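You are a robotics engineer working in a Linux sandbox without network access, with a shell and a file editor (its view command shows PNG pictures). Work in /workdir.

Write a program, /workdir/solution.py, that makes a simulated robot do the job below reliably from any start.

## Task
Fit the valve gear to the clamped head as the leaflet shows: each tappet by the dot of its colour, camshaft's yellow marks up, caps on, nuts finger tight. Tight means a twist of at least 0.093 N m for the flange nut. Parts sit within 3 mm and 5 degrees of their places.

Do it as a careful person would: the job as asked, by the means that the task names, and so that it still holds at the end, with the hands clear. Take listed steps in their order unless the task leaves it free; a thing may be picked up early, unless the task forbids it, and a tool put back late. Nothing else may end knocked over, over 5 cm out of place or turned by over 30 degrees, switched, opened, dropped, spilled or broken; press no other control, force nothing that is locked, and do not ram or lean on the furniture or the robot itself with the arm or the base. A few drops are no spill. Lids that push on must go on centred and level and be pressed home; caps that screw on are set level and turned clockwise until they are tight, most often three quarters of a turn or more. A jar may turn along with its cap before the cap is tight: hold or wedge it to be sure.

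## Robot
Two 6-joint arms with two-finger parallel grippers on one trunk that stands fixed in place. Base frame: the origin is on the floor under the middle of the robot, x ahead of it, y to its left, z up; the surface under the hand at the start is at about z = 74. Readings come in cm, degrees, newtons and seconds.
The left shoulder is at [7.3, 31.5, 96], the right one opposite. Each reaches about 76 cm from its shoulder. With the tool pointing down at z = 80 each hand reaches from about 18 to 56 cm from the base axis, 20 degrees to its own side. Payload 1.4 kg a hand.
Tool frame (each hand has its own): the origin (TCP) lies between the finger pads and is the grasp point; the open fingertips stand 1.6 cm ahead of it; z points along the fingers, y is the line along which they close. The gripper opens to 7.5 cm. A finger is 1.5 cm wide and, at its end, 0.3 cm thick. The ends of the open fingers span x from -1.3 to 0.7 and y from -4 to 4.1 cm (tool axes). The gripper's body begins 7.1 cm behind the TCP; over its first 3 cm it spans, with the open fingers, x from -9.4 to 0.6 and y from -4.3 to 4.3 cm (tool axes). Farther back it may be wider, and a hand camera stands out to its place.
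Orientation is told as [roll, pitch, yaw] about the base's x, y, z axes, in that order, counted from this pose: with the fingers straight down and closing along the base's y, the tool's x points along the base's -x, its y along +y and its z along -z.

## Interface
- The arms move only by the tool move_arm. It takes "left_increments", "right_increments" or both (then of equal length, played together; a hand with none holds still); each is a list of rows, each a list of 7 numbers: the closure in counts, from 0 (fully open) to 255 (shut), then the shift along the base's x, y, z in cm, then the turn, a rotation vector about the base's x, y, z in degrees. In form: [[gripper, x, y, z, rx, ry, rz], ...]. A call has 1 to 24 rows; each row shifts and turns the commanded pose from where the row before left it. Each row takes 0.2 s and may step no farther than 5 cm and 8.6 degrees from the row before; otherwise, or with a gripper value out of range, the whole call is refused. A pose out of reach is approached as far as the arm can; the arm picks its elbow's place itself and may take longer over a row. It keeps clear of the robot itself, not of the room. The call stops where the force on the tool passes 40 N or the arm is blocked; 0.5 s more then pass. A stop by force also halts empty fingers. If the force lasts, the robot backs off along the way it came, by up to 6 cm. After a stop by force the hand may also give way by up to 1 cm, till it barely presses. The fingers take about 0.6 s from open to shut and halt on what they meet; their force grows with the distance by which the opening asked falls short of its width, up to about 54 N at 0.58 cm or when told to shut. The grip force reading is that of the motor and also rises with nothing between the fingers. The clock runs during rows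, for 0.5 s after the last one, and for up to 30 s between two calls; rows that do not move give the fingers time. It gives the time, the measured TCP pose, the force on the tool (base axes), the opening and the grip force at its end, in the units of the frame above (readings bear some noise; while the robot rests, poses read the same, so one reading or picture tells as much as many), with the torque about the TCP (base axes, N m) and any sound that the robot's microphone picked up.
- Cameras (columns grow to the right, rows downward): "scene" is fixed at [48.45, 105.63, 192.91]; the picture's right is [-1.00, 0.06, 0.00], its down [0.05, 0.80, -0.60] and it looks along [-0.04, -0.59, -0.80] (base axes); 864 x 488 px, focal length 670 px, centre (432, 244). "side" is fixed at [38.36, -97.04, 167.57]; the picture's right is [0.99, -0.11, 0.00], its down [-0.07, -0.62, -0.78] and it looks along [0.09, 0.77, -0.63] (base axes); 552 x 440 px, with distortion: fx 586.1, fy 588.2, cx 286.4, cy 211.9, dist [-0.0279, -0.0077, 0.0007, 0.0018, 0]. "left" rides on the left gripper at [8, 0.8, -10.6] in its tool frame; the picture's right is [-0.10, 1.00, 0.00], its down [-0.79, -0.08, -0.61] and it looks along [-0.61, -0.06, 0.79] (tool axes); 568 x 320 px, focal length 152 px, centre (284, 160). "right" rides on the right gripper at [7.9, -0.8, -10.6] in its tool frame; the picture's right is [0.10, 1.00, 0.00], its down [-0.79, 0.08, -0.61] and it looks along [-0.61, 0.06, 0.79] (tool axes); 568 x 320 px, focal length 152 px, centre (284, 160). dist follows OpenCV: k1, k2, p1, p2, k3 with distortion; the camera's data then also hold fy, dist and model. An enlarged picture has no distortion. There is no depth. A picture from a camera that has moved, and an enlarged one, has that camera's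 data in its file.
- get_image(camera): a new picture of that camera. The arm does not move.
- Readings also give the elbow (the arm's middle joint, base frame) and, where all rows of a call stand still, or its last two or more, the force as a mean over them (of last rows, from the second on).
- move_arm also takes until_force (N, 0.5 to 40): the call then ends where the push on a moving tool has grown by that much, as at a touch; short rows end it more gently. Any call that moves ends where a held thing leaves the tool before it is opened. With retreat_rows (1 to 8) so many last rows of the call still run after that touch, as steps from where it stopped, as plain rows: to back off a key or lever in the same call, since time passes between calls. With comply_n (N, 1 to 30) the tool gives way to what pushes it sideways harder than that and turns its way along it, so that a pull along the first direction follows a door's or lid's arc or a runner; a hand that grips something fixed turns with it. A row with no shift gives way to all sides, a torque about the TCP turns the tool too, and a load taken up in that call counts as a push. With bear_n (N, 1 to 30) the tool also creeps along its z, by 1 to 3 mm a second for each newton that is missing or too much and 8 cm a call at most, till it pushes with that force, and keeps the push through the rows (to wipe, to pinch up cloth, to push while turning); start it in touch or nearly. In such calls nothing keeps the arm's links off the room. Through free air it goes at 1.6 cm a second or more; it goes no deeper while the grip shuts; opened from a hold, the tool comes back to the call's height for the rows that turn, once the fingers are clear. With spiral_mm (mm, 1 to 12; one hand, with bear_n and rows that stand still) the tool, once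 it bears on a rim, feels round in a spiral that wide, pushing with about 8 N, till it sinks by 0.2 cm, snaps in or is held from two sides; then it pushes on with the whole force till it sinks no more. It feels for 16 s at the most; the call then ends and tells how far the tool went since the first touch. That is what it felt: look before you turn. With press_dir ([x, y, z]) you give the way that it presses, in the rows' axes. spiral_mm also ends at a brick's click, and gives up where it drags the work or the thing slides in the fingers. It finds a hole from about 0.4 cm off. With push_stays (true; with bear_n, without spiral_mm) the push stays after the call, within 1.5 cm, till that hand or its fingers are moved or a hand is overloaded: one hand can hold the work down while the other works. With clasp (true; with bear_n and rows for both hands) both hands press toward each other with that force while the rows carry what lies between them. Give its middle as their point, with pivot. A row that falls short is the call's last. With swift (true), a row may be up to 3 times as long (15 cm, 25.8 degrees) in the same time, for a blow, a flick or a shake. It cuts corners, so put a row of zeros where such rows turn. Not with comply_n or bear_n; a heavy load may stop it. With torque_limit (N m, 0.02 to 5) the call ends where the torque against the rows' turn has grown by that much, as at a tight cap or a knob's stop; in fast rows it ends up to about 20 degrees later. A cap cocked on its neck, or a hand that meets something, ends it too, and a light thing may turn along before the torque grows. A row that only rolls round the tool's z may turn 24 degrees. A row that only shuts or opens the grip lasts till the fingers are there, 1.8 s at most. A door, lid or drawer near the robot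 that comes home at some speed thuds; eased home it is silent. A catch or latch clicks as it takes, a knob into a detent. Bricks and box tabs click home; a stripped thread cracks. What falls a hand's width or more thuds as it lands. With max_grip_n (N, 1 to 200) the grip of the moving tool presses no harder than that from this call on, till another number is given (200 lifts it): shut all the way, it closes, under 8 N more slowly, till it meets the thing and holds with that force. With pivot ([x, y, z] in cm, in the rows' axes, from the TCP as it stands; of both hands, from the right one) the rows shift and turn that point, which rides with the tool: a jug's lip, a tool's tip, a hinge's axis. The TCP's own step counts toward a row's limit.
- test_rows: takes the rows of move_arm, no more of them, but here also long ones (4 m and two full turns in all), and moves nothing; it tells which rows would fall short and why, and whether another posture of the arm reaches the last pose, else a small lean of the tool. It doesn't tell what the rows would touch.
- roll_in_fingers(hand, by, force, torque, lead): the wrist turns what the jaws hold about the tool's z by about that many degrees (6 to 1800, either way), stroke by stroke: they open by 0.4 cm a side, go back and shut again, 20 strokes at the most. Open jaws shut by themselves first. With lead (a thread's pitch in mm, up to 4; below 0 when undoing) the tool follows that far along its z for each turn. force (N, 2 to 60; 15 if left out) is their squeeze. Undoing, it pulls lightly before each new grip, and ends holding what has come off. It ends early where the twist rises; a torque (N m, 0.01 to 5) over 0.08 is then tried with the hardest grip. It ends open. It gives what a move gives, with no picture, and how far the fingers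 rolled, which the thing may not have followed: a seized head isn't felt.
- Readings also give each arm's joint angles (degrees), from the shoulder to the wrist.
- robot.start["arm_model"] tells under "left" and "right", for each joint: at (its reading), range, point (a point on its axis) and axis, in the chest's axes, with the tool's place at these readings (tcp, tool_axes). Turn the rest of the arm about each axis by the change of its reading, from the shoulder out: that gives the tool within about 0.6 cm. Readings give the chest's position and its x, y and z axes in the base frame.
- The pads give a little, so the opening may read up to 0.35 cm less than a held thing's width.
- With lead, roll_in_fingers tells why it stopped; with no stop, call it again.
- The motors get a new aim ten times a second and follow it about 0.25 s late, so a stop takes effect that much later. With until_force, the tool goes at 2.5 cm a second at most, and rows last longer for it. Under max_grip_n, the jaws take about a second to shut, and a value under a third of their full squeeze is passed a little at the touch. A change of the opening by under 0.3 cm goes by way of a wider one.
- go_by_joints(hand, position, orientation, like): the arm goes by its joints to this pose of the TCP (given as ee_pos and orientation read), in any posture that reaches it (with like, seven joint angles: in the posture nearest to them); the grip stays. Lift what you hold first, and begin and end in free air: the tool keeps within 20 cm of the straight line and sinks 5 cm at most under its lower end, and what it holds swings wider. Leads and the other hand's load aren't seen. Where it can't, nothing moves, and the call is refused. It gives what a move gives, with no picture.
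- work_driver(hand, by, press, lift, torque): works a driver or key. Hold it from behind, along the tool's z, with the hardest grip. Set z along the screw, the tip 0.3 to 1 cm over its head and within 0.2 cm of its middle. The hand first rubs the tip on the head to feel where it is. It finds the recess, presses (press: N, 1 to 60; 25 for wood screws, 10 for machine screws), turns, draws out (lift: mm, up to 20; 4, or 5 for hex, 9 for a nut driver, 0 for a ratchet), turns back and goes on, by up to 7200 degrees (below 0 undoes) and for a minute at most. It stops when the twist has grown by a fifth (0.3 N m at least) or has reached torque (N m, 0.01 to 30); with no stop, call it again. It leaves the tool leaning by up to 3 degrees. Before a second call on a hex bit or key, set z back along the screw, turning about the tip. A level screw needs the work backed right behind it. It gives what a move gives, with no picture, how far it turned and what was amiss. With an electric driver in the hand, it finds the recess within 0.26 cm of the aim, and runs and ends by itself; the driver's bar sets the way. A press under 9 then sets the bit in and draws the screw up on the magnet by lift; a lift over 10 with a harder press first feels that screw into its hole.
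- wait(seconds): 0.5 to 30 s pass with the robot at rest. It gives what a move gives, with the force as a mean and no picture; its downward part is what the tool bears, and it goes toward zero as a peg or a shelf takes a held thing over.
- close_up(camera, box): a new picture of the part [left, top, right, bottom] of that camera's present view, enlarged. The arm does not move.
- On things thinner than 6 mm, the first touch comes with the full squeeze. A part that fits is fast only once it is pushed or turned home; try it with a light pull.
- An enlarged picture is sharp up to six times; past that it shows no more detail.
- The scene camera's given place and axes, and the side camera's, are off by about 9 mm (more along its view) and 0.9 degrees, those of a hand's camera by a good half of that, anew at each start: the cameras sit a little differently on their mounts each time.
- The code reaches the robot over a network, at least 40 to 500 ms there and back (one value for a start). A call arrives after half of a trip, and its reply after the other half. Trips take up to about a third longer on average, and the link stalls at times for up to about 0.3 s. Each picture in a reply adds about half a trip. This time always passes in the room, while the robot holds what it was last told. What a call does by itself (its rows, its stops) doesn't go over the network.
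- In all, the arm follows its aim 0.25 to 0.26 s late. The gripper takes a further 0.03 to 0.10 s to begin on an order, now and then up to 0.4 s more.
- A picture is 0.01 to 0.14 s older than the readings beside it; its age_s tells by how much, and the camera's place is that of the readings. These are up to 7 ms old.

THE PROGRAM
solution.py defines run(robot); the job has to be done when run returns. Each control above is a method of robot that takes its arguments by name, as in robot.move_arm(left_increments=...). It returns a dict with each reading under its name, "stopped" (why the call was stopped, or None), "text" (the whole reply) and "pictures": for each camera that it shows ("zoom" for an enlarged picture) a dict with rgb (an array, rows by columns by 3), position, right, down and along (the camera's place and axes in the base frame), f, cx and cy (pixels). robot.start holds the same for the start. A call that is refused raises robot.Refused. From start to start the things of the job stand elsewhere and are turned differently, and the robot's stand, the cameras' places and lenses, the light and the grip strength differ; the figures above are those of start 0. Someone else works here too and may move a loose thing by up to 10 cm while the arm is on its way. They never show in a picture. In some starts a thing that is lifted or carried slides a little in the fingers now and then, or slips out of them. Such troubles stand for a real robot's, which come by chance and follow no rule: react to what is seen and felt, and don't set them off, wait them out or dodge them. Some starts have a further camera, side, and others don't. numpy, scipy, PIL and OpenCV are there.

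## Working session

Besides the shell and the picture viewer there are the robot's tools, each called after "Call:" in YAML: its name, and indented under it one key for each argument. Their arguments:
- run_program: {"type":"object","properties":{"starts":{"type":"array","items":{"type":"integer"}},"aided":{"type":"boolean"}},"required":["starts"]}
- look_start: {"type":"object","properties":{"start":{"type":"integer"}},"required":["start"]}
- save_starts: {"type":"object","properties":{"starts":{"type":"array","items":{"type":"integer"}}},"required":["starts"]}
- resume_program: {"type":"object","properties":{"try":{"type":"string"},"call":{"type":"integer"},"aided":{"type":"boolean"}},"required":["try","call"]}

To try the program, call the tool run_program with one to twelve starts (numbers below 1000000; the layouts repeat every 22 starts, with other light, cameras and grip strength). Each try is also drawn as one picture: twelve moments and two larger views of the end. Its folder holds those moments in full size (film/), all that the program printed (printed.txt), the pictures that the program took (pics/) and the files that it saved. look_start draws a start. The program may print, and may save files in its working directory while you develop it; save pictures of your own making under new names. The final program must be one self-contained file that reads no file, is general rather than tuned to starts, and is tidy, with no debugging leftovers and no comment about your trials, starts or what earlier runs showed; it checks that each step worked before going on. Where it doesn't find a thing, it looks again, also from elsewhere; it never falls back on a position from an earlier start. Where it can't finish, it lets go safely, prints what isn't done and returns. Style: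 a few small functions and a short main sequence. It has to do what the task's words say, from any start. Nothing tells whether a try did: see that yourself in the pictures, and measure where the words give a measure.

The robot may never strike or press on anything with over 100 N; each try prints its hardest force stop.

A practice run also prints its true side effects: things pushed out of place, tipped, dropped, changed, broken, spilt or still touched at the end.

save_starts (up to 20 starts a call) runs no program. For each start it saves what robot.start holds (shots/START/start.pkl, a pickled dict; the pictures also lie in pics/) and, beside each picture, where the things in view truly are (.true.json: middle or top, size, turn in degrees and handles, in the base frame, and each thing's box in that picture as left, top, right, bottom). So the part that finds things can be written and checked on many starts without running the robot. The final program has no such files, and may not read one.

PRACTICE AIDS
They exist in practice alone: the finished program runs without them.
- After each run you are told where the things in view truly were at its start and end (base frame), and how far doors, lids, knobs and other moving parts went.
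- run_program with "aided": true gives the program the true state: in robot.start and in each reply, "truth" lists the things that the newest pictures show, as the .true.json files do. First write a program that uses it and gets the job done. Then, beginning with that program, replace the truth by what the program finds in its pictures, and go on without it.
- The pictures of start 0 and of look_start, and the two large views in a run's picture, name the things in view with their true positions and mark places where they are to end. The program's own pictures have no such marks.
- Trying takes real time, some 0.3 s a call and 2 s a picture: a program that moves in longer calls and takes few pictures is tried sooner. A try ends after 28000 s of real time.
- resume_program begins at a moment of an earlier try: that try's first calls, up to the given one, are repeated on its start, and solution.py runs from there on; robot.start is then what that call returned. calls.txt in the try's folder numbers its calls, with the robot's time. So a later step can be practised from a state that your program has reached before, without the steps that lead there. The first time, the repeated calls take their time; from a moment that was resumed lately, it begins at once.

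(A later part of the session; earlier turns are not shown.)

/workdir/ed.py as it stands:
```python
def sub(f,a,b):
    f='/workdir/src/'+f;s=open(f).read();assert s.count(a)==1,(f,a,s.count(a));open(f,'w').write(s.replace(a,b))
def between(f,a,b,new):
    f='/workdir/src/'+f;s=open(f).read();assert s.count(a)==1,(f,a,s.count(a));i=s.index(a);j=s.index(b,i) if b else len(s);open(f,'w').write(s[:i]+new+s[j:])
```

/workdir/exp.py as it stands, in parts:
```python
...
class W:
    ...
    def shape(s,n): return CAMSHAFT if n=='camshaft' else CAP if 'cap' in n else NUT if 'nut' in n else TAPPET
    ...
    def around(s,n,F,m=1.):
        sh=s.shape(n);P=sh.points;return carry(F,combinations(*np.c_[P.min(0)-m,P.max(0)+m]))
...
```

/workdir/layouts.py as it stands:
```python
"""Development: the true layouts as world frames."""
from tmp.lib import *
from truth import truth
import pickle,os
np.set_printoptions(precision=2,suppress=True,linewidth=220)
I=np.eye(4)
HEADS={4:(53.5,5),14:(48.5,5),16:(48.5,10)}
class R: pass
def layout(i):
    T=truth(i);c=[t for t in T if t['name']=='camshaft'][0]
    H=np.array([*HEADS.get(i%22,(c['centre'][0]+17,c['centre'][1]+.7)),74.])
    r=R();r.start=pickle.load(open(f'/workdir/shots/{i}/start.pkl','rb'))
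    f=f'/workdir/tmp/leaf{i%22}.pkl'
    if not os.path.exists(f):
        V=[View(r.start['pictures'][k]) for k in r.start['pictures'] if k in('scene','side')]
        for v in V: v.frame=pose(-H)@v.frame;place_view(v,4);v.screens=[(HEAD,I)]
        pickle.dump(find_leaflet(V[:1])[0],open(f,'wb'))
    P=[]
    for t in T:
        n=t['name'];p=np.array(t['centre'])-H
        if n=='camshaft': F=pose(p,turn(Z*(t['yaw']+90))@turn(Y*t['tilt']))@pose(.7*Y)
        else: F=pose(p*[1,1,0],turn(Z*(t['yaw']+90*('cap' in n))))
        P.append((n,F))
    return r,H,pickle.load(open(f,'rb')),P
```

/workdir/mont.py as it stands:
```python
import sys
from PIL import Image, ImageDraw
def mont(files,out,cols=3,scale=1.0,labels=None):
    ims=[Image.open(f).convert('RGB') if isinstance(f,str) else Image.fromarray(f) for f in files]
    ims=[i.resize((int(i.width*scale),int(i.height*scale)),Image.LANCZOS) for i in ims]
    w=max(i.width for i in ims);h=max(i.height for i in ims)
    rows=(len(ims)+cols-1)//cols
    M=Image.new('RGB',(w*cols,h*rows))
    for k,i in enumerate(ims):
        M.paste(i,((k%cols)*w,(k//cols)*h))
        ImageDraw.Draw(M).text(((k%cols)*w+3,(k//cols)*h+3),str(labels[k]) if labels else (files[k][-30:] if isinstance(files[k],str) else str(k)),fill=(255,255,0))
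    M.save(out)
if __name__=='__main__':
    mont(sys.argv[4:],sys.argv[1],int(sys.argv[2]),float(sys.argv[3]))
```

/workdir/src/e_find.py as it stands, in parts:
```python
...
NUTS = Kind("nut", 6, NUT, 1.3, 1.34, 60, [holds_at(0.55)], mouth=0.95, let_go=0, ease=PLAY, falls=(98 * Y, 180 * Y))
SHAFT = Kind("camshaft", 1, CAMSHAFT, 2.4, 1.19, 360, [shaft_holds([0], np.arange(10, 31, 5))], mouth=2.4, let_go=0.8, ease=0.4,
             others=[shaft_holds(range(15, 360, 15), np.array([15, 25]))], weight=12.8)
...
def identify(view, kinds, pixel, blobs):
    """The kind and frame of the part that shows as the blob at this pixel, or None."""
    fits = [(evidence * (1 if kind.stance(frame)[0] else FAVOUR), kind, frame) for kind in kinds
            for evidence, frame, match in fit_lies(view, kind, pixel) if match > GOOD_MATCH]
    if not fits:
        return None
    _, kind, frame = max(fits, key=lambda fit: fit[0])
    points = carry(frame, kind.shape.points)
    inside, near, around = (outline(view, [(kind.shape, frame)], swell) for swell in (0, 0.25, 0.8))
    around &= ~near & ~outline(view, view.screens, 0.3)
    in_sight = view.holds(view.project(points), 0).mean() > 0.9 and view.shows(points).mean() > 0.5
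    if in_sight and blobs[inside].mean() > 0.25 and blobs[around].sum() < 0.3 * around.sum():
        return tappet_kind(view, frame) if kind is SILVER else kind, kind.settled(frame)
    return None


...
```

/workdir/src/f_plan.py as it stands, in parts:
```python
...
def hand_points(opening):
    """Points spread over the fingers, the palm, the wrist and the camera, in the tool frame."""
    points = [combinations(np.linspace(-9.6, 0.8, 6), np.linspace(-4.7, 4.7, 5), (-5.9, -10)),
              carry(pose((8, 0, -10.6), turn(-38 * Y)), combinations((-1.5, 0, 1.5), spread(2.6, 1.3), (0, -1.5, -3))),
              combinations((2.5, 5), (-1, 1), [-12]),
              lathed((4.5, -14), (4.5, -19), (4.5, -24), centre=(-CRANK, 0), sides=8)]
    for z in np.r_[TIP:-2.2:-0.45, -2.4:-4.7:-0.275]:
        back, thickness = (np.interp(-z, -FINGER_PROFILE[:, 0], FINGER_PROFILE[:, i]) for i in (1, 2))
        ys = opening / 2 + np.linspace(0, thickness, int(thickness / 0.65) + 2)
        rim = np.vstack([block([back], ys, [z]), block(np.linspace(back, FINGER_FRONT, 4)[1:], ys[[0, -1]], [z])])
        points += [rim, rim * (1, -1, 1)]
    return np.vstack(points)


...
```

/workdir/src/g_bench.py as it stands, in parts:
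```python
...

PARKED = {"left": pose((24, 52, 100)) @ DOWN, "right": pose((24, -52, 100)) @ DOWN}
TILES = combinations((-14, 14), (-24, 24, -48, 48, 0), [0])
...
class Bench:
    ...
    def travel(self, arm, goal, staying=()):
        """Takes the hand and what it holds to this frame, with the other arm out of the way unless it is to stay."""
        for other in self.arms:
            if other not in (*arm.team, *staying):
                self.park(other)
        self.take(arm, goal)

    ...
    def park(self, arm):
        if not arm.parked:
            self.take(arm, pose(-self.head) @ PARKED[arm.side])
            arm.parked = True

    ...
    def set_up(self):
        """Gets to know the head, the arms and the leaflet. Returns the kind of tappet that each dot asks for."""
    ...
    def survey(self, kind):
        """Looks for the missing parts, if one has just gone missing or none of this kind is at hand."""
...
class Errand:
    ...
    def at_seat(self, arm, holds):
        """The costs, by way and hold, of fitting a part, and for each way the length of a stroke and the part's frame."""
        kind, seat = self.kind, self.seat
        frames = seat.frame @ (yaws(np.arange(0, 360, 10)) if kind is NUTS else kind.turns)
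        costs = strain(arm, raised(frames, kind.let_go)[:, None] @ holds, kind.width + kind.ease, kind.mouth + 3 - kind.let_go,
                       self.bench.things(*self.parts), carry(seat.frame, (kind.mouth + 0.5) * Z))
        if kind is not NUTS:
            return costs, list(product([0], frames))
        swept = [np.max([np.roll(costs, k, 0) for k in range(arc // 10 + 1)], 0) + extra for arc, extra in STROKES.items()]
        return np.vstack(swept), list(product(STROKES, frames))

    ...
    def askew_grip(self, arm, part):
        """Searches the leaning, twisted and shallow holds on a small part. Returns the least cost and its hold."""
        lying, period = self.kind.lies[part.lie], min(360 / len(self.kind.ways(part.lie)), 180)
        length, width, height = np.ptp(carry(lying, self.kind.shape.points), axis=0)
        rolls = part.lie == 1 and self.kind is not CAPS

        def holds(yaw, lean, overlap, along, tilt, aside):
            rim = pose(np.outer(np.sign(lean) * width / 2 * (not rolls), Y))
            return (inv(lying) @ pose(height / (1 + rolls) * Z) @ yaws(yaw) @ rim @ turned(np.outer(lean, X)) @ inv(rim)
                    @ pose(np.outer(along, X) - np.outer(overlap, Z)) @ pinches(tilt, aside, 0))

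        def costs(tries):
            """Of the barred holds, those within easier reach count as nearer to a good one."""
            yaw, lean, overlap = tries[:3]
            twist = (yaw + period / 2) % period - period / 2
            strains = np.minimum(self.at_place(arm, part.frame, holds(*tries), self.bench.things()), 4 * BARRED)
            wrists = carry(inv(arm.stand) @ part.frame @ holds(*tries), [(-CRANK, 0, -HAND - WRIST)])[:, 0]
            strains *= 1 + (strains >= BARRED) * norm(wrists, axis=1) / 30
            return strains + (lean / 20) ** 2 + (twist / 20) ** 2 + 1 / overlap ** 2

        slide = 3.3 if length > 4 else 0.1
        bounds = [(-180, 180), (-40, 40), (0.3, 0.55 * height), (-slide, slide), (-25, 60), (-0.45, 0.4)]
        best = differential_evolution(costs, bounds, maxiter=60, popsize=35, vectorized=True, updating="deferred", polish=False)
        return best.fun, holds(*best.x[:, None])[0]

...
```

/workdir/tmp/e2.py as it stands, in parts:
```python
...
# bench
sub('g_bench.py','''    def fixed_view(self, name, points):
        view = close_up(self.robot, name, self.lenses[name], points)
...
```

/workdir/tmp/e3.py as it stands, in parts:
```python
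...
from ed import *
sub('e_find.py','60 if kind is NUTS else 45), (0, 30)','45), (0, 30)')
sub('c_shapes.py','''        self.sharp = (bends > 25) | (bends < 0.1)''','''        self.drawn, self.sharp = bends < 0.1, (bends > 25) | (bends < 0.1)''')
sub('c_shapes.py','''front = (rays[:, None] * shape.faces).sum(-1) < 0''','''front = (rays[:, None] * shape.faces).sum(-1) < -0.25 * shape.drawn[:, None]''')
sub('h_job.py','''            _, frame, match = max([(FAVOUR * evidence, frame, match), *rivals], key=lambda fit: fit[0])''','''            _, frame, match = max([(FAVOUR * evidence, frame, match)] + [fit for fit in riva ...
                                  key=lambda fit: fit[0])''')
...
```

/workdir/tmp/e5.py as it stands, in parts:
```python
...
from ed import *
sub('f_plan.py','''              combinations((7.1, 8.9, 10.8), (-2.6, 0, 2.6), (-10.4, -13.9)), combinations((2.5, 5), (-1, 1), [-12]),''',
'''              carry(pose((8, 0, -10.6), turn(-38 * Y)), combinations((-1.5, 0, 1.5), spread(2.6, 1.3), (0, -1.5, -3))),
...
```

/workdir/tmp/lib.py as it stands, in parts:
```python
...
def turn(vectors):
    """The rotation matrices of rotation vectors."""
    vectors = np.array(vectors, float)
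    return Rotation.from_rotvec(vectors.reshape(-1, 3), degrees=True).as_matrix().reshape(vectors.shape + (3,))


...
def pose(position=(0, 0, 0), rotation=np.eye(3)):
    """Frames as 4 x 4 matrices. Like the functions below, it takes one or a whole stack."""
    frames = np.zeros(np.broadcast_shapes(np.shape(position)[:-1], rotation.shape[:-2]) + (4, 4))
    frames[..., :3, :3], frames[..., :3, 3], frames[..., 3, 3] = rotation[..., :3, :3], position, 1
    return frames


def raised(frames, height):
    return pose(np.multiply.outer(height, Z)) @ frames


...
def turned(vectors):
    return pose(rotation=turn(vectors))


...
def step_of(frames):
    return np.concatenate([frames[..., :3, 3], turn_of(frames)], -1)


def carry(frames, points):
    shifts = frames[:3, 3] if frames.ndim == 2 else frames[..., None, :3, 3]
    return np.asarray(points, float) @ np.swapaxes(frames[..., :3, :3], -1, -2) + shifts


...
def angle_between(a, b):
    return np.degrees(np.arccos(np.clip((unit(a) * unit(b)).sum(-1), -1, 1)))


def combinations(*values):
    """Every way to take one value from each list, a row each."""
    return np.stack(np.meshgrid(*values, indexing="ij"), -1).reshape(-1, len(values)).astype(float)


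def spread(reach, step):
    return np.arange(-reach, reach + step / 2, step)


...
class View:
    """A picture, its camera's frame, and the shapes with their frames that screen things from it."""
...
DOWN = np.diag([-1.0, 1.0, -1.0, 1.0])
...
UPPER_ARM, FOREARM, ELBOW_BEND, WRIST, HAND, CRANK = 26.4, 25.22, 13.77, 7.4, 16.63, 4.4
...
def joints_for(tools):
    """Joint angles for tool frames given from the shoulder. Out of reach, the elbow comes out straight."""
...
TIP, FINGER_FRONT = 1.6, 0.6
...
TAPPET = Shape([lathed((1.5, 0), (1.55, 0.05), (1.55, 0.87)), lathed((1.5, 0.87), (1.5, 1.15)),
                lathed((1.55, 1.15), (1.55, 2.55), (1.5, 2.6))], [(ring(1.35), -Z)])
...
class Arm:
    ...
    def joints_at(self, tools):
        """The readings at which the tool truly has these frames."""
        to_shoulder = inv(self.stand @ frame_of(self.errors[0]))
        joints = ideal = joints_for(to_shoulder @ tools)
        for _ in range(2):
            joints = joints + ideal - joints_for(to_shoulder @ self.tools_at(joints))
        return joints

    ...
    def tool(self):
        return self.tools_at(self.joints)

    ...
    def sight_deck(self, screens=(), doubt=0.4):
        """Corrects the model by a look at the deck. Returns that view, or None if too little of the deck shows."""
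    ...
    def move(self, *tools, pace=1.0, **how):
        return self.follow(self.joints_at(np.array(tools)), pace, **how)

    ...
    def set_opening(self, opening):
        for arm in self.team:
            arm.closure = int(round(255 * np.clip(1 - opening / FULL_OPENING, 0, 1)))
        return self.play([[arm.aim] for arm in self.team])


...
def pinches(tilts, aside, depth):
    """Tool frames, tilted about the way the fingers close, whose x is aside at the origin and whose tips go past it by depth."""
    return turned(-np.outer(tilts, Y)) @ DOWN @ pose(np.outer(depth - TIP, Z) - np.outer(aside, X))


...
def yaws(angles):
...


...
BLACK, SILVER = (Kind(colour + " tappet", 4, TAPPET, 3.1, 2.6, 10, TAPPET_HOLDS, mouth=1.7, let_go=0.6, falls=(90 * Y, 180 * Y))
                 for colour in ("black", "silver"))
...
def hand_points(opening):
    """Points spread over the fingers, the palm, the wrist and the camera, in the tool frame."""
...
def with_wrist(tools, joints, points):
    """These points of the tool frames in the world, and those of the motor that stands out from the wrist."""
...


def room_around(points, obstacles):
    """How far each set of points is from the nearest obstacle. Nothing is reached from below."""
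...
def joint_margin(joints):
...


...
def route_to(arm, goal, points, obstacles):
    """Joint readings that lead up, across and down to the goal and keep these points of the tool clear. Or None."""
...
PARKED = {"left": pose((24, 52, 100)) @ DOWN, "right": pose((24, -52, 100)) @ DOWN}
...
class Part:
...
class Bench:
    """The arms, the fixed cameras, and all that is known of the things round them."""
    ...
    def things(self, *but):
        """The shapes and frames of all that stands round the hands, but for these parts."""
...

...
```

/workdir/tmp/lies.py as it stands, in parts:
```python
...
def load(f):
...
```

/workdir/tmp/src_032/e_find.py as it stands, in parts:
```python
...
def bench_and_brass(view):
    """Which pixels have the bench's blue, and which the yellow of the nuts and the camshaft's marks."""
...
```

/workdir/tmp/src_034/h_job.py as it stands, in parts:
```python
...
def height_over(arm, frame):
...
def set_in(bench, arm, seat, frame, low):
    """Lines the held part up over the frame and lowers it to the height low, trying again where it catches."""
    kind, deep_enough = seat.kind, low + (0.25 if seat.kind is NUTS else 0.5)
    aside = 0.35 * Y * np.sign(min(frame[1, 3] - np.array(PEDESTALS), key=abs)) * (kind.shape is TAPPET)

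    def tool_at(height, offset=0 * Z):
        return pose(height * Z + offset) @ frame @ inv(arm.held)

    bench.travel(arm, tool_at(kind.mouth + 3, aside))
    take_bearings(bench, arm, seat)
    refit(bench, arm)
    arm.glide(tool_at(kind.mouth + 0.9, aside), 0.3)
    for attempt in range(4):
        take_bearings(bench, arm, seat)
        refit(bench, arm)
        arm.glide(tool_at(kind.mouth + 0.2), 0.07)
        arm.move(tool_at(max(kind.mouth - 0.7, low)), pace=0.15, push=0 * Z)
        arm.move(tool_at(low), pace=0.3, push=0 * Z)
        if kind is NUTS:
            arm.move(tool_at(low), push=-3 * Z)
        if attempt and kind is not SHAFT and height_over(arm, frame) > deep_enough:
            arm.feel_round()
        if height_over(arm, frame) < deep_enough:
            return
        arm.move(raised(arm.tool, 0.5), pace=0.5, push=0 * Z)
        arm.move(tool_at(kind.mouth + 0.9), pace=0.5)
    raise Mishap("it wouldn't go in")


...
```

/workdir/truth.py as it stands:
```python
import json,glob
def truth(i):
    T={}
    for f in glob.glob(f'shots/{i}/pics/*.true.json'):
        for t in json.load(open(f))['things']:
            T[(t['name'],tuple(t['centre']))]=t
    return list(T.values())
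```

```bash
cd /workdir && cat > tmp/far2.py <<'E'
import sys;sys.path.insert(0,'/workdir')
from layouts import *
import tmp.lib as lib,time
r,H,L,P=layout(18);b=Bench(r);b.head=H;b.leaflet=L
a=b.arms[0];a.stand=pose(-H)@a.stand
p=Part(BLACK,pose((25.9,26.7,0)));b.parts=[p]
def holds(yaw, lean, overlap, tilt, aside):
    rim = pose(np.outer(np.sign(lean) * 1.55, Y))
    return (pose(2.6*Z) @ yaws(yaw) @ rim @ turned(np.outer(lean, X)) @ inv(rim) @ pose(-np.outer(overlap, Z)) @ pinches(tilt, aside, 0))
for lean in (0,10,20,30,40,-10,-20,-30,-40):
    C=combinations(np.arange(-70,40,5),[lean],(.5,.9),np.arange(40,80,1.5),(.38,))
    T=p.frame@holds(*C.T);S=inv(a.stand)@T
    along,across=S[:,:3,2],S[:,:3,0];w=S[:,:3,3]-HAND*along-CRANK*across;sw=np.arctan2(w[:,1],w[:,0]);out=np.c_[np.cos(sw),np.sin(sw),0*sw]
    pit=np.arctan2((along*out).sum(1),along[:,2]);d=np.hypot((w*out).sum(1)-WRIST*np.sin(pit)-2,w[:,2]-WRIST*np.cos(pit))
    ok=room_around(carry(T,hand_points(4.5)),b.things())>.1
    k=np.where(ok,d,99).argmin();print(lean,C[k],'spare %.2f'%(51.46-d[k]),joints_for(S[k]).round(),angle_between(T[k,:3,2],-Z).round())
E
python3 tmp/far2.py; python3 mont.py tmp/o.png 2 1 runs/034_start62/pics/000_side.png runs/034_start62/pics/000_scene.png runs/034_start62/keep/0250_measure.jpg
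```

```text
0 [-20.     0.     0.5   58.     0.38] spare 0.35 [-19.  85.  30.   7.  -1.   1.] 58.0
10 [-30.    10.     0.5   56.5    0.38] spare 0.13 [-19.  87.  26.  10.  -4.  15.] 57.0
20 [-40.    20.     0.5   53.5    0.38] spare -0.00 [-19.  88.  23.  13.  -6.  28.] 56.0
30 [-70.    30.     0.5   40.     0.38] spare -2.13 [-18.  91.  14.  29. -16.  57.] 48.0
40 [-70.    40.     0.5   40.     0.38] spare 0.08 [-19.  88.  25.  14. -11.  61.] 54.0
-10 [-10.   -10.     0.5   56.5    0.38] spare 0.13 [-18.  87.  26.  10.   2. -13.] 57.0
-20 [  0.   -20.     0.5   53.5    0.38] spare -0.02 [-18.  89.  22.  13.   3. -27.] 56.0
-30 [-70.   -30.     0.5   40.     0.38] spare -21.02 [-10.  89.  14.  78. -48.  49.] 48.0
-40 [-70.   -40.     0.5   40.     0.38] spare -24.25 [ -9.  90.  14.  87. -53.  51.] 54.0
```

View /workdir/tmp/o.png

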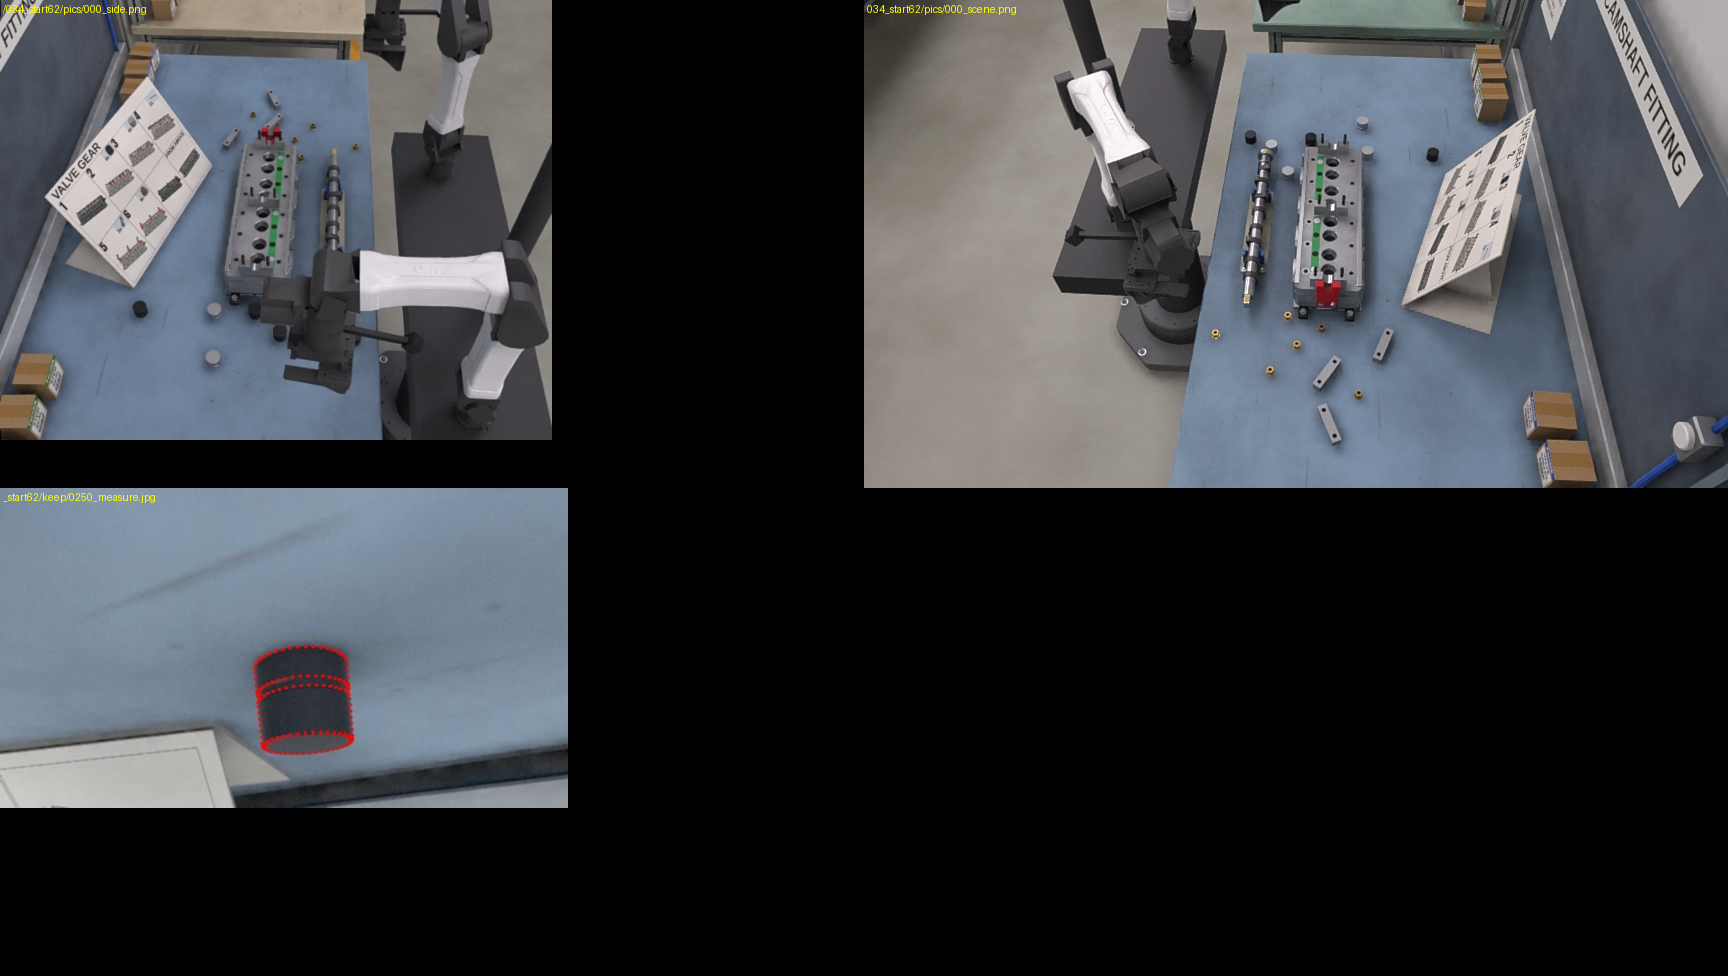

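```bash
cd /workdir && cat > tmp/e1.py <<'E'
from ed import *
sub('g_bench.py','''            return strains + (lean / 20) ** 2 + (twist / 20) ** 2 + 1 / overlap ** 2

        slide = 3.3 if length > 4 else 0.1
''','''            return strains + (lean / 20) ** 2 + (twist / 20) ** 2 + 1 / overlap ** 2 + (length < 4) * (10 * along / width) ** 2

        slide = 3.3 if length > 4 else width / 4
''')
sub('g_bench.py','yaw, lean, overlap = tries[:3]','yaw, lean, overlap, along = tries[:4]')
sub('g_bench.py','(-25, 60), (-0.45, 0.4)]','(-25, 65), (-0.45, 0.4)]')
sub('g_bench.py','maxiter=60, popsize=35, vectorized=True','maxiter=60, popsize=35, tol=0, atol=0.1, vectorized=True')
E
PYTHONPATH=. python3 tmp/e1.py; cat > x4.py <<'E'
def main(robot):
    import pickle
    b=Bench(robot);b.set_up()
    pickle.dump(dict(head=b.head,leaflet=b.leaflet,arms=[dict(joints=a.joints,errors=a.errors,trim=a.trim,stand=a.stand,sights=a.sights,opening=a.opening,parked=a.parked) for a in b.arms]),open('state.pkl','wb'))
    for a in b.arms:
        try: b.park(a)
        except Mishap as m: log('park',a.side,m);return
    b.survey(BLACK)
    a=b.arms[0];a.set_opening(4.5)
    for tilt in (66,):
        T=pose(combinations(np.arange(-5,20,2.),np.arange(30,56,2.),[6.]))[:,None]@yaws(np.arange(-30,31,10))@pinches([tilt],0,0)
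        low=raised(T,-4)
        pts=carry(low,hand_points(4.5));pts[...,2]=np.maximum(pts[...,2],1)
        ok=np.minimum(room_around(pts,b.things()),2)+np.minimum(joint_margin(a.joints_at(low)),30)/30
        T=T.reshape(-1,4,4)[ok.argmax()];log('place',step_of(T),ok.max(),a.joints_at(T))
        b.travel(a,raised(T,1));a.sight_deck(b.things())
        p=[p for p in b.parts if p.kind.shape is TAPPET]
        for h in np.arange(0,-5.1,-.25):
            a.move(raised(T,h),push=0*Z,pace=.3)
            cam=carry(a.tool,hand_points(4.5))[:,2].min()
            log('h',h,'tip',carry(a.tool,TIP*Z)[2].round(2),'lowest %.2f'%cam,'eye %.2f'%(a.tool@a.mount)[2,3],'lean %.1f'%angle_between(a.tool[:3,2],-Z),a.force)
            if a.force[2]>14: break
        robot.get_image(camera='scene')
        a.move(raised(T,1),push=0*Z)
E
python3 mk.py x4.py; python3 -c "import dev;dev.load()"; (python3 tmp/far.py > tmp/far.txt &)
```

```text
(no output)
```

Call:
run_program:
  starts: [49,62,45]

```text
start 49: the program ran to its end; ended at 73 s after 54 calls; force stops 0; side effects: none; picture: runs/035_start49/film.png
truly, at the start (base frame, cm): camshaft middle [26.5, 4.3, 77.9], turned -90.0 degrees; silver tappet middle [24.1, 32.1, 75.3], turned 28.0 degrees; black tappet middle [30.9, 46.8, 75.3], turned 34.0 degrees; black tappet middle [44.7, 38.2, 75.3], turned 73.0 degrees; silver tappet middle [32.2, 40.4, 75.3], turned -80.0 degrees; silver tappet middle [54.1, 48.8, 75.3], turned -156.0 degrees; black tappet middle [30.5, 31.4, 75.3], turned -98.0 degrees; black tappet middle [67.9, 33.2, 75.3], turned 131.0 degrees; silver tappet middle [53.3, 34.3, 75.3], turned 73.0 degrees; camshaft cap middle [49.5, -25.1, 75.0], turned -74.0 degrees; camshaft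 cap middle [47.8, -36.4, 75.0], turned -76.0 degrees; camshaft cap middle [59.8, -40.0, 75.0], turned 120.0 degrees; flange nut middle [21.6, -20.3, 74.7], turned -173.0 degrees; flange nut middle [37.5, -26.8, 74.7], turned -116.0 degrees; flange nut middle [32.9, -17.5, 74.7], turned -8.0 degrees; flange nut middle [33.3, -30.4, 74.7], turned -164.0 degrees
truly, at the end (base frame, cm): camshaft middle [26.5, 4.3, 77.9], turned -90.0 degrees; silver tappet middle [24.1, 32.1, 75.3], turned 28.0 degrees; black tappet middle [30.9, 46.8, 75.3], turned 34.0 degrees; black tappet middle [44.7, 38.2, 75.3], turned 73.0 degrees; silver tappet middle [32.2, 40.4, 75.3], turned -80.0 degrees; silver tappet middle [54.1, 48.8, 75.3], turned -156.0 degrees; black tappet middle [30.5, 31.4, 75.3], turned -98.0 degrees; black tappet middle [67.9, 33.2, 75.3], turned 131.0 degrees; silver tappet middle [53.3, 34.3, 75.3], turned 73.0 degrees; camshaft cap middle [49.5, -25.1, 75.0], turned -74.0 degrees; camshaft cap middle [47.8, -36.4, 75.0], turned -76.0 degrees; camshaft cap middle [59.8, -40.0, 75.0], turned 120.0 degrees; flange nut middle [21.6, -20.3, 74.7], turned -173.0 degrees; flange nut middle [37.5, -26.8, 74.7], turned -116.0 degrees; flange nut middle [32.9, -17.5, 74.7], turned -8.0 degrees; flange nut middle [33.3, -30.4, 74.7], turned -164.0 degrees

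start 62: the program ran to its end; ended at 182 s after 103 calls; force stops 0; side effects: none; picture: runs/035_start62/film.png
truly, at the start (base frame, cm): camshaft middle [31.5, -20.7, 77.9], turned -90.0 degrees; silver tappet middle [37.4, -2.1, 75.3], turned 124.0 degrees; black tappet middle [26.5, 10.8, 75.3], turned 84.0 degrees; black tappet middle [48.5, 5.6, 75.3], turned -10.0 degrees; silver tappet middle [32.4, 7.3, 75.3], turned -64.0 degrees; silver tappet middle [56.3, 17.7, 75.3], turned 61.0 degrees; black tappet middle [42.6, 10.7, 75.3], turned 32.0 degrees; black tappet middle [74.4, 6.7, 75.3], turned 109.0 degrees; silver tappet middle [57.5, 6.3, 75.3], turned 125.0 degrees; camshaft cap middle [60.5, -49.5, 75.0], turned -22.0 degrees; camshaft cap middle [49.1, -56.5, 75.0], turned -33.0 degrees; camshaft cap middle [49.8, -67.1, 75.0], turned -156.0 degrees; flange nut middle [47.5, -46.0, 74.7], turned 155.0 degrees; flange nut middle [40.2, -43.4, 74.7], turned -53.0 degrees; flange nut middle [42.6, -50.3, 74.7], turned -75.0 degrees; flange nut middle [37.6, -56.4, 74.7], turned 107.0 degrees
truly, at the end (base frame, cm): camshaft middle [31.5, -20.7, 77.9], turned -90.0 degrees; silver tappet middle [37.4, -2.1, 75.3], turned 124.0 degrees; black tappet middle [26.5, 10.8, 75.3], turned 84.0 degrees; black tappet middle [48.5, 5.6, 75.3], turned -10.0 degrees; silver tappet middle [32.4, 7.3, 75.3], turned -64.0 degrees; silver tappet middle [56.3, 17.7, 75.3], turned 61.0 degrees; black tappet middle [42.6, 10.7, 75.3], turned 32.0 degrees; black tappet middle [74.4, 6.7, 75.3], turned 109.0 degrees; silver tappet middle [57.5, 6.3, 75.3], turned 125.0 degrees; camshaft cap middle [60.5, -49.5, 75.0], turned -22.0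 degrees; camshaft cap middle [49.1, -56.5, 75.0], turned -33.0 degrees; camshaft cap middle [49.8, -67.1, 75.0], turned -156.0 degrees; flange nut middle [47.5, -46.0, 74.7], turned 155.0 degrees; flange nut middle [40.2, -43.4, 74.7], turned -53.0 degrees; flange nut middle [42.6, -50.3, 74.7], turned -75.0 degrees; flange nut middle [37.6, -56.4, 74.7], turned 107.0 degrees

start 45: the program ran to its end; ended at 205 s after 134 calls; force stops 0; side effects: none; picture: runs/035_start45/film.png
truly, at the start (base frame, cm): camshaft middle [26.5, -0.7, 77.9], turned -90.0 degrees; silver tappet middle [27.0, 26.5, 75.3], turned -16.0 degrees; black tappet middle [37.2, 45.1, 75.3], turned 73.0 degrees; black tappet middle [45.6, 25.0, 75.3], turned -95.0 degrees; silver tappet middle [32.0, 34.4, 75.3], turned -74.0 degrees; silver tappet middle [47.6, 36.1, 75.3], turned -65.0 degrees; black tappet middle [37.8, 29.8, 75.3], turned -94.0 degrees; black tappet middle [55.8, 30.7, 75.3], turned 73.0 degrees; silver tappet middle [56.8, 20.6, 75.3], turned -159.0 degrees; camshaft cap middle [45.2, -36.0, 75.0], turned -16.0 degrees; camshaft cap middle [61.0, -29.6, 75.0], turned -145.0 degrees; camshaft cap middle [51.4, -44.5, 75.0], turned 6.0 degrees; flange nut middle [25.3, -27.6, 74.7], turned 5.0 degrees; flange nut middle [37.5, -31.3, 74.7], turned 115.0 degrees; flange nut middle [29.0, -33.1, 74.7], turned 139.0 degrees; flange nut middle [37.6, -38.5, 74.7], turned -179.0 degrees
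truly, at the end (base frame, cm): camshaft middle [26.5, -0.7, 77.9], turned -90.0 degrees; silver tappet middle [27.0, 26.5, 75.3], turned -16.0 degrees; black tappet middle [37.2, 45.1, 75.3], turned 73.0 degrees; black tappet middle [45.6, 25.0, 75.3], turned -95.0 degrees; silver tappet middle [32.0, 34.4, 75.3], turned -74.0 degrees; silver tappet middle [47.6, 36.1, 75.3], turned -65.0 degrees; black tappet middle [37.8, 29.8, 75.3], turned -94.0 degrees; black tappet middle [55.8, 30.7, 75.3], turned 73.0 degrees; silver tappet middle [56.8, 20.6, 75.3], turned -159.0 degrees; camshaft cap middle [45.2, -36.0, 75.0], turned -16.0 degrees; camshaft cap middle [61.0, -29.6, 75.0], turned -145.0 degrees; camshaft cap middle [51.4, -44.5, 75.0], turned 6.0 degrees; flange nut middle [25.3, -27.6, 74.7], turned 5.0 degrees; flange nut middle [37.5, -31.3, 74.7], turned 115.0 degrees; flange nut middle [29.0, -33.1, 74.7], turned 139.0 degrees; flange nut middle [37.6, -38.5, 74.7], turned -179.0 degrees
```

```bash
cd /workdir && cat tmp/far.txt; grep -v identify runs/035_start62/log.txt | cut -c1-160; grep -v identify runs/035_start45/log.txt | cut -c1-160 | tail -22; cat runs/035_start49/log.txt; cat > tmp/route1.py <<'E'
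import sys;sys.path.insert(0,'/workdir')
from layouts import *
S=pickle.load(open('runs/035_start49/state.pkl','rb'))
r,H,L,P=layout(5);b=Bench(r);b.head=S['head'];b.leaflet=S['leaflet']
for a,s in zip(b.arms,S['arms']): a.__dict__.update(s)
a=b.arms[1];pts=hand_points(7.5);goal=pose(-b.head)@PARKED['right']
print(a.joints,step_of(a.tool),a.joints_at(goal))
for T in(a.tool,goal):
    p=with_wrist(T,a.joints_at(T),pts)
    for t in b.things(): rm=room_around(p[:,None],[t]);print(rm.min(),rm.argmin()-len(pts),p[rm.argmin()])
print(route_to(a,goal,pts,b.things()))
E
python3 tmp/route1.py
```

```text
[ 48.5 -20.   74. ] [ 22.49   0.66   0.     0.    -0.   -17.06]
   x [-19.87   0.01   1.01  -0.14  56.33   0.24]
0 6.5 lean 56.0 [-19.  88.  24.  12.  -1.   1.] [-19.  77.  37.  10.  -1.   1.] 0.6867623051625529 [ 11.03  -2.6  -12.04] 0.17169057629063822 6s
   x [-19.54   0.03   0.79  -0.26  57.61   0.39]
0.5 8.3 lean 58.0 [-19.  88.  23.  11.  -1.   1.] [-18.  77.  37.   8.  -1.   1.] 0.5381862920791072 [ 11.03  -2.6  -12.04] 0.1345465730197768 5s
   x [-19.58   0.36   0.54  -0.69  56.65  -0.28]
1 14.1 lean 57.0 [-18.  88.  23.  12.  -1.   1.] [-18.  77.  37.   9.  -1.   1.] 0.3407048025190278 [ 11.03  -2.6  -12.04] 0.08517620062975695 5s
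   x [-18.19  -0.03   0.38  -0.73  59.3    0.38]
1.5 20.5 lean 59.0 [-18.  88.  24.   9.   0.  -0.] [-18.  77.  37.   6.   0.  -0.] 0.13032596506601202 [ 11.03   2.6  -12.04] 0.032581491266503004 4s
   x [-47.55  33.71   0.32  -0.76  52.36   0.38]
2 3975.8 lean 59.0 [-19.  90.  23.   7.  -5.  43.] [-21.  76.  46.  -1.  -3.  42.] -0.32254880478549985 [ 0.6  -2.54  1.6 ] -0.08063720119637496 5s
51 80s set up [ 49.21 -18.75  74.  ] [ 22.59   0.98   0.     0.    -0.   -17.45] ['s', 'b', 'b', 's', 's', 'b', 'b', 's']
84 87s survey cam(-17.0,0.1) nut(-8.3,-23.4) nut(-1.0,-25.9) nut(-23.2,-28.6) nut(-5.9,-30.3) nut(-10.9,-36.4) cap(0.6,-36.5) bla(-22.0,30.8) bla(-5.9,30.7) sil
85 147s place [ -0.27  41.27   6.65 -29.74 110.99  19.31] 3.0 [-25.19  34.28 130.04 -33.04  47.59 -35.13]
87 154s h 0.0 tip 5.93 lowest 1.43 eye 3.79 lean 65.9 [-1.2 -0.2  0.6]
88 156s h -0.25 tip 5.67 lowest 1.13 eye 3.49 lean 66.0 [-0.5  0.   1.2]
89 157s h -0.5 tip 5.41 lowest 0.91 eye 3.26 lean 65.9 [0.4 0.1 1.9]
90 159s h -0.75 tip 5.19 lowest 0.62 eye 2.98 lean 66.1 [ 0.3 -1.  -0.1]
91 161s h -1.0 tip 4.9 lowest 0.40 eye 2.75 lean 65.9 [-0.1 -0.1  0.9]
92 162s h -1.25 tip 4.69 lowest 0.15 eye 2.51 lean 66.0 [-0.4 -0.3  0.6]
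93 164s h -1.5 tip 4.45 lowest -0.05 eye 2.31 lean 65.9 [0.  0.7 0.9]
94 166s h -1.75 tip 4.24 lowest -0.29 eye 2.06 lean 66.0 [ 0.5 -1.   0.7]
95 167s h -2.0 tip 3.8 lowest -0.68 eye 1.69 lean 65.8 [0.9 0.1 1.1]
96 169s h -2.25 tip 3.71 lowest -0.79 eye 1.56 lean 65.9 [-0.3 -0.7  1.3]
97 170s h -2.5 tip 3.67 lowest -0.86 eye 1.49 lean 66.0 [-1.7  0.1  3.8]
98 172s h -2.75 tip 3.66 lowest -0.87 eye 1.49 lean 66.0 [-2.1  1.6  6.5]
99 174s h -3.0 tip 3.63 lowest -0.87 eye 1.48 lean 65.9 [-3.5  0.5  9.5]
100 177s h -3.25 tip 3.57 lowest -0.91 eye 1.45 lean 65.8 [-5.1  2.  12.4]
101 179s h -3.5 tip 3.58 lowest -0.91 eye 1.45 lean 65.8 [-3.5 -0.3 16. ]
103 182s end real 154 cpu 51
51 73s set up [45.02 -1.25 74.  ] [17.74 12.42  0.   -0.   -0.    1.55] ['s', 'b', 'b', 's', 's', 'b', 'b', 's']
112 154s survey cam(-17.0,0.1) nut(-18.3,-27.7) nut(-14.6,-33.2) nut(-1.8,-46.0) nut(-18.6,-42.5) cap(8.0,-44.6) sil(-16.5,26.5) bla(2.2,25.0) bla(-5.7,29.7) si
113 165s place [ -2.44  54.25   6.65   9.94 113.67  -6.46] 3.0 [ 48.42  33.38 129.47 -28.27 -50.59  35.  ]
116 175s h 0.0 tip 6.05 lowest 1.57 eye 3.51 lean 65.8 [-0.6 -1.5  1.5]
117 177s h -0.25 tip 5.77 lowest 1.20 eye 3.14 lean 66.2 [-0.4  0.1  1.6]
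118 179s h -0.5 tip 5.46 lowest 0.99 eye 2.92 lean 65.8 [ 0.2  0.3 -0.6]
119 180s h -0.75 tip 5.31 lowest 0.84 eye 2.77 lean 65.8 [-0.8  0.1  1.2]
120 182s h -1.0 tip 5.09 lowest 0.62 eye 2.55 lean 65.8 [0.5 0.7 0.4]
121 184s h -1.25 tip 4.89 lowest 0.35 eye 2.28 lean 66.1 [-0.4 -1.   1.3]
122 185s h -1.5 tip 4.53 lowest -0.01 eye 1.93 lean 66.0 [-0.8 -0.4  1.2]
123 187s h -1.75 tip 4.37 lowest -0.18 eye 1.77 lean 66.0 [-0.4  0.6  1. ]
124 188s h -2.0 tip 4.14 lowest -0.43 eye 1.51 lean 66.1 [-0.6 -0.7  0.6]
125 190s h -2.25 tip 3.94 lowest -0.55 eye 1.39 lean 65.8 [ 0.  -0.2  1.4]
126 192s h -2.5 tip 3.64 lowest -0.82 eye 1.11 lean 65.8 [ 0.  -0.2  0.9]
127 193s h -2.75 tip 3.38 lowest -1.08 eye 0.85 lean 65.8 [ 0.1 -0.2  0.6]
128 195s h -3.0 tip 3.33 lowest -1.13 eye 0.80 lean 65.8 [-2.1 -2.4  3.9]
129 197s h -3.25 tip 3.29 lowest -1.14 eye 0.80 lean 65.6 [-2.6 -2.   7.6]
130 198s h -3.5 tip 3.29 lowest -1.15 eye 0.79 lean 65.6 [-2.9 -2.2 11.7]
131 201s h -3.75 tip 3.29 lowest -1.15 eye 0.79 lean 65.6 [-3.1 -2.3 12.7]
132 203s h -4.0 tip 3.27 lowest -1.20 eye 0.75 lean 65.7 [-4.3 -3.4 17. ]
134 205s end real 197 cpu 69
54 73s set up [42.99  4.81 74.  ] [ 19.46   3.71   0.     0.    -0.   -17.83] ['s', 'b', 'b', 's', 's', 'b', 'b', 's']
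54 73s park right there was no free way
54 73s end real 49 cpu 7
[28.95 48.32 47.08 81.16 -0.66 -1.4 ] [  0.13 -13.06  19.01 -43.06 164.78   3.17] [-39.3   14.82  83.98  87.55  -0.14 -40.39]
2.5 -475 [  9.77 -12.99  26.5 ]
2.5 -475 [  9.77 -12.99  26.5 ]
2.5 -475 [  9.77 -12.99  26.5 ]
2.5 -475 [  9.77 -12.99  26.5 ]
2.5 -475 [ -9.39 -61.51  31.9 ]
2.5 -475 [ -9.39 -61.51  31.9 ]
2.5 -475 [ -9.39 -61.51  31.9 ]
2.5 -475 [ -9.39 -61.51  31.9 ]
None
```

```bash
cd /workdir && cat > tmp/e1.py <<'E'
from ed import *
sub('f_plan.py','combinations((-1.5, 0, 1.5), spread(2.6, 1.3), (0, -1.5, -3))','combinations((-1.5, 0, 0.9), spread(2.6, 1.3), (0, -1.5, -3))')
sub('g_bench.py','''PARKED = {"left": pose((24, 52, 100)) @ DOWN, "right": pose((24, -52, 100)) @ DOWN}''','''PARKED = {side: pose((25, y, 100), turn(-12 * Y)) @ DOWN for side, y in (("left", 52), ("right", -52))}''')
sub('e_find.py','and blobs[around].sum() < 0.3 * around.sum():','and view.bench_and_brass[0][around].sum() > 0.7 * around.sum():')
sub('g_bench.py','''        if kind is not NUTS:
            return costs, list''','''        if not seat.landmark:  # a hand that leans far sees little of the deck
            costs += (angle_between(holds[:, :3, 2], -Z) / 35) ** 4 * (kind is not SHAFT)
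        if kind is not NUTS:
            return costs, list''')
sub('g_bench.py','''        if not seat.landmark:  # a hand that leans far sees little of the deck
            costs += (angle_between(holds[:, :3, 2], -Z) / 35) ** 4 * (kind is not SHAFT)''','''        if kind.shape is TAPPET:  # a hand that leans far sees little of the deck
            costs += (angle_between(holds[:, :3, 2], -Z) / 35) ** 4''')
sub('h_job.py','''        if kind is NUTS:
            arm.move(tool_at(low), push=-3 * Z)''','''        if kind is NUTS or kind is not SHAFT and height_over(arm, frame) > deep_enough:
            arm.move(tool_at(low), push=-3 * Z)''')
E
PYTHONPATH=. python3 tmp/e1.py; python3 -c "import dev;dev.load()"; (bash pt.sh > tmp/pt_out.txt 2>&1 &); python3 -c "
from layouts import *
r,H,L,P=layout(10);print(H,[(n,F[:2,3].round(1).tolist()) for n,F in P])"; grep survey runs/034_start54/log.txt | head -1; K=runs/034_start54/keep; python3 mont.py tmp/o.png 4 0.7 $K/0145_identify.jpg $K/0520_identify.jpg $K/0257_identify.jpg $K/0074_identify.jpg $K/0100_identify.jpg $K/0122_identify.jpg $K/0125_identify.jpg  runs/034_start54/pics/000_side.png
```

```text
[58.5  0.  74. ] [('camshaft', [-17.0, 0.0]), ('silver tappet', [-22.6, 13.9]), ('black tappet', [-19.8, 32.5]), ('black tappet', [-2.7, 29.0]), ('silver tappet', [-8.2, 44.7]), ('silver tappet', [-14.8, 31.1]), ('black tappet', [-19.3, 25.4]), ('black tappet', [12.1, 39.1]), ('silver tappet', [8.4, 23.7]), ('camshaft cap', [9.3, -28.1]), ('camshaft cap', [14.1, -45.2]), ('camshaft cap', [-3.9, -52.5]), ('flange nut', [-14.7, -29.1]), ('flange nut', [-18.2, -29.7]), ('flange nut', [-2.7, -26.9]), ('flange nut', [-13.0, -38.4])]
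292 445s survey cam(-17.0,0.0) nut(-2.7,-26.8) nut(0.3,-47.1) nut1(-28.8,27.9) bla(12.2,39.1) nut(-18.4,-29.7) nut(-14.8,-29.1) nut(-18.1,-37.5) nut(-13.1,-38.4) cap(14.1,-45.2) cap(-3.9,-52.5) sil(8.0,23.8) bla(-20.2,32.3) sil(-15.4,30.9) bla(-3.5,28.9) sil(-8.9,44.3) missing ['black tappet', 'silver tappet', 'cap']
```

View /workdir/tmp/o.png

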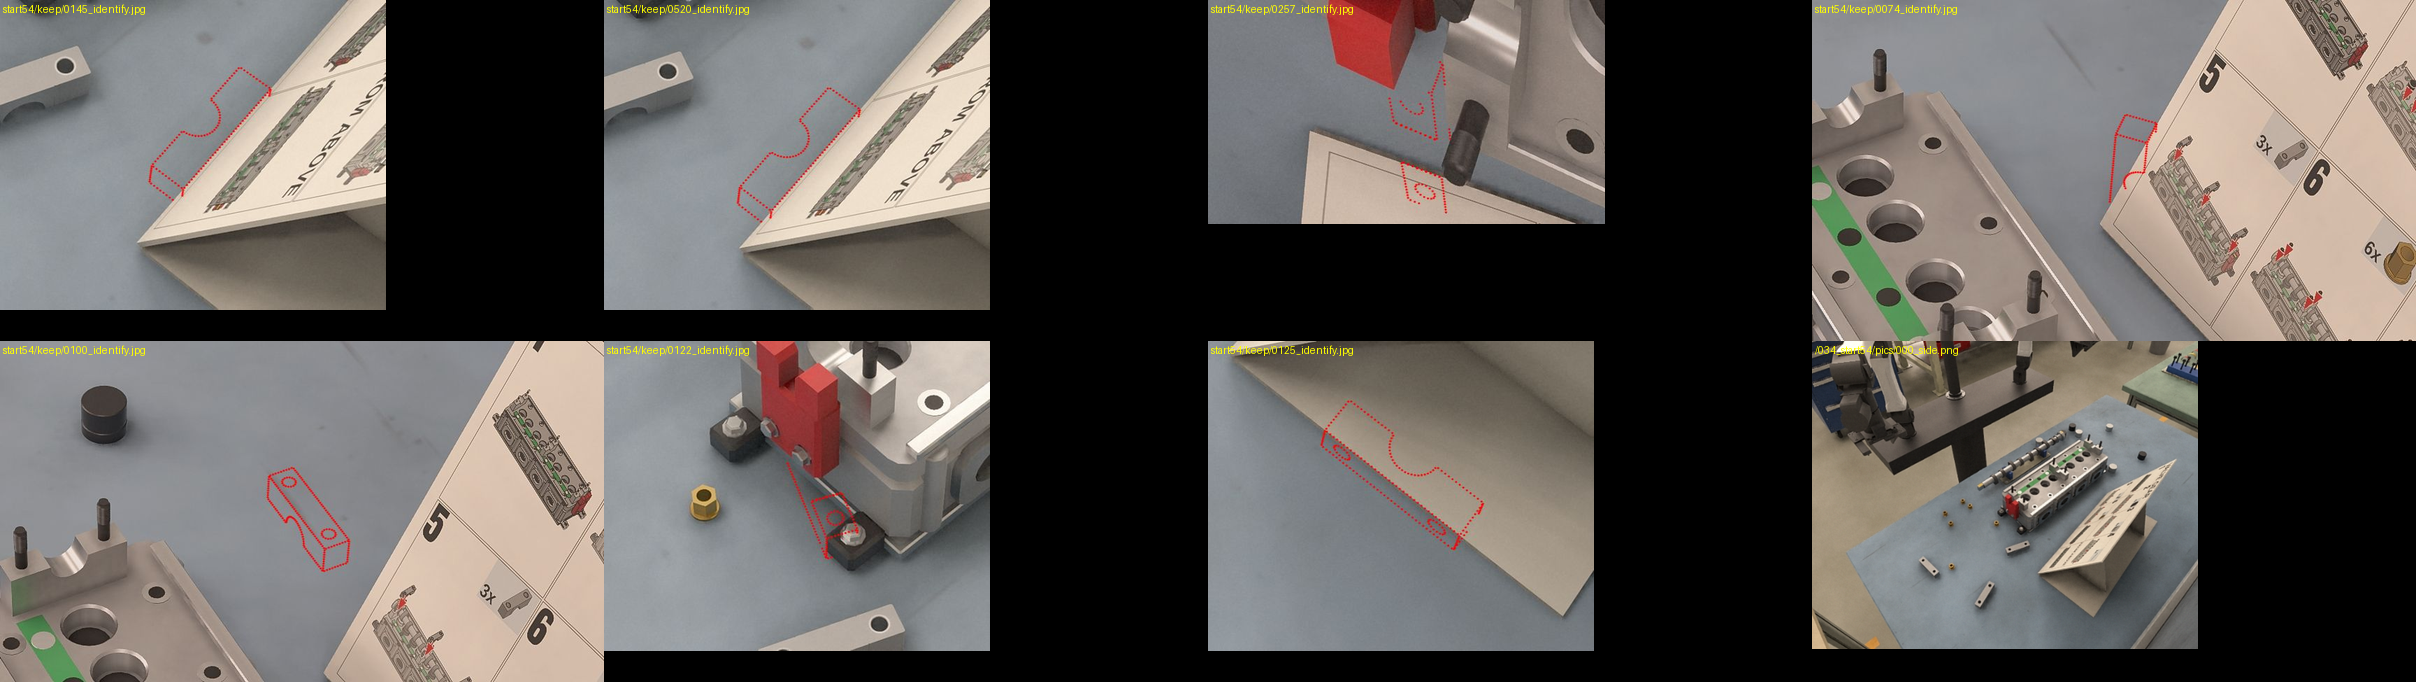

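```bash
cd /workdir && cat > tmp/masks.py <<'E'
import sys;sys.path.insert(0,'/workdir')
from tmp.lib import *
import glob,json
d=sys.argv[1];ims=[]
for n in sys.argv[2:]:
    f=glob.glob(f'{d}/pics/{int(n):03d}_*.png')
    if not f: continue
    rgb=cv2.imread(f[0])[...,::-1];j=json.load(open(f[0][:-4]+'.json'));j['rgb']=rgb
    v=View(j);b,br=v.bench_and_brass;m=rgb.copy();m[b]=(m[b]*.4+(0,0,150)).astype(np.uint8);m[br]=(255,255,0)
    im=np.vstack([rgb,m]);im=cv2.resize(im,(480,int(480*im.shape[0]/im.shape[1])),interpolation=cv2.INTER_AREA);im=np.pad(im,((0,780-im.shape[0]),(0,0),(0,0)));cv2.putText(im,n,(4,16),0,.6,(255,255,0));ims.append(im)
while len(ims)%4: ims.append(0*ims[0])
cv2.imwrite('tmp/o.png',np.vstack([np.hstack(ims[i:i+4]) for i in range(0,len(ims),4)])[...,::-1])
E
cat runs/034_start54/pics/057_zoom.json | head -c 400; python3 tmp/masks.py runs/034_start54 57 58 118 119 120 124 143 146
```

```text
{"position": [43.3, -8.9, 100.49], "right": [-0.5855, 0.8088, -0.055], "down": [0.2728, 0.2604, 0.9261], "along": [0.7634, 0.5273, -0.3731], "f": 404.6, "cx": 330.8, "cy": 426.3, "age_s": 0.044}
```

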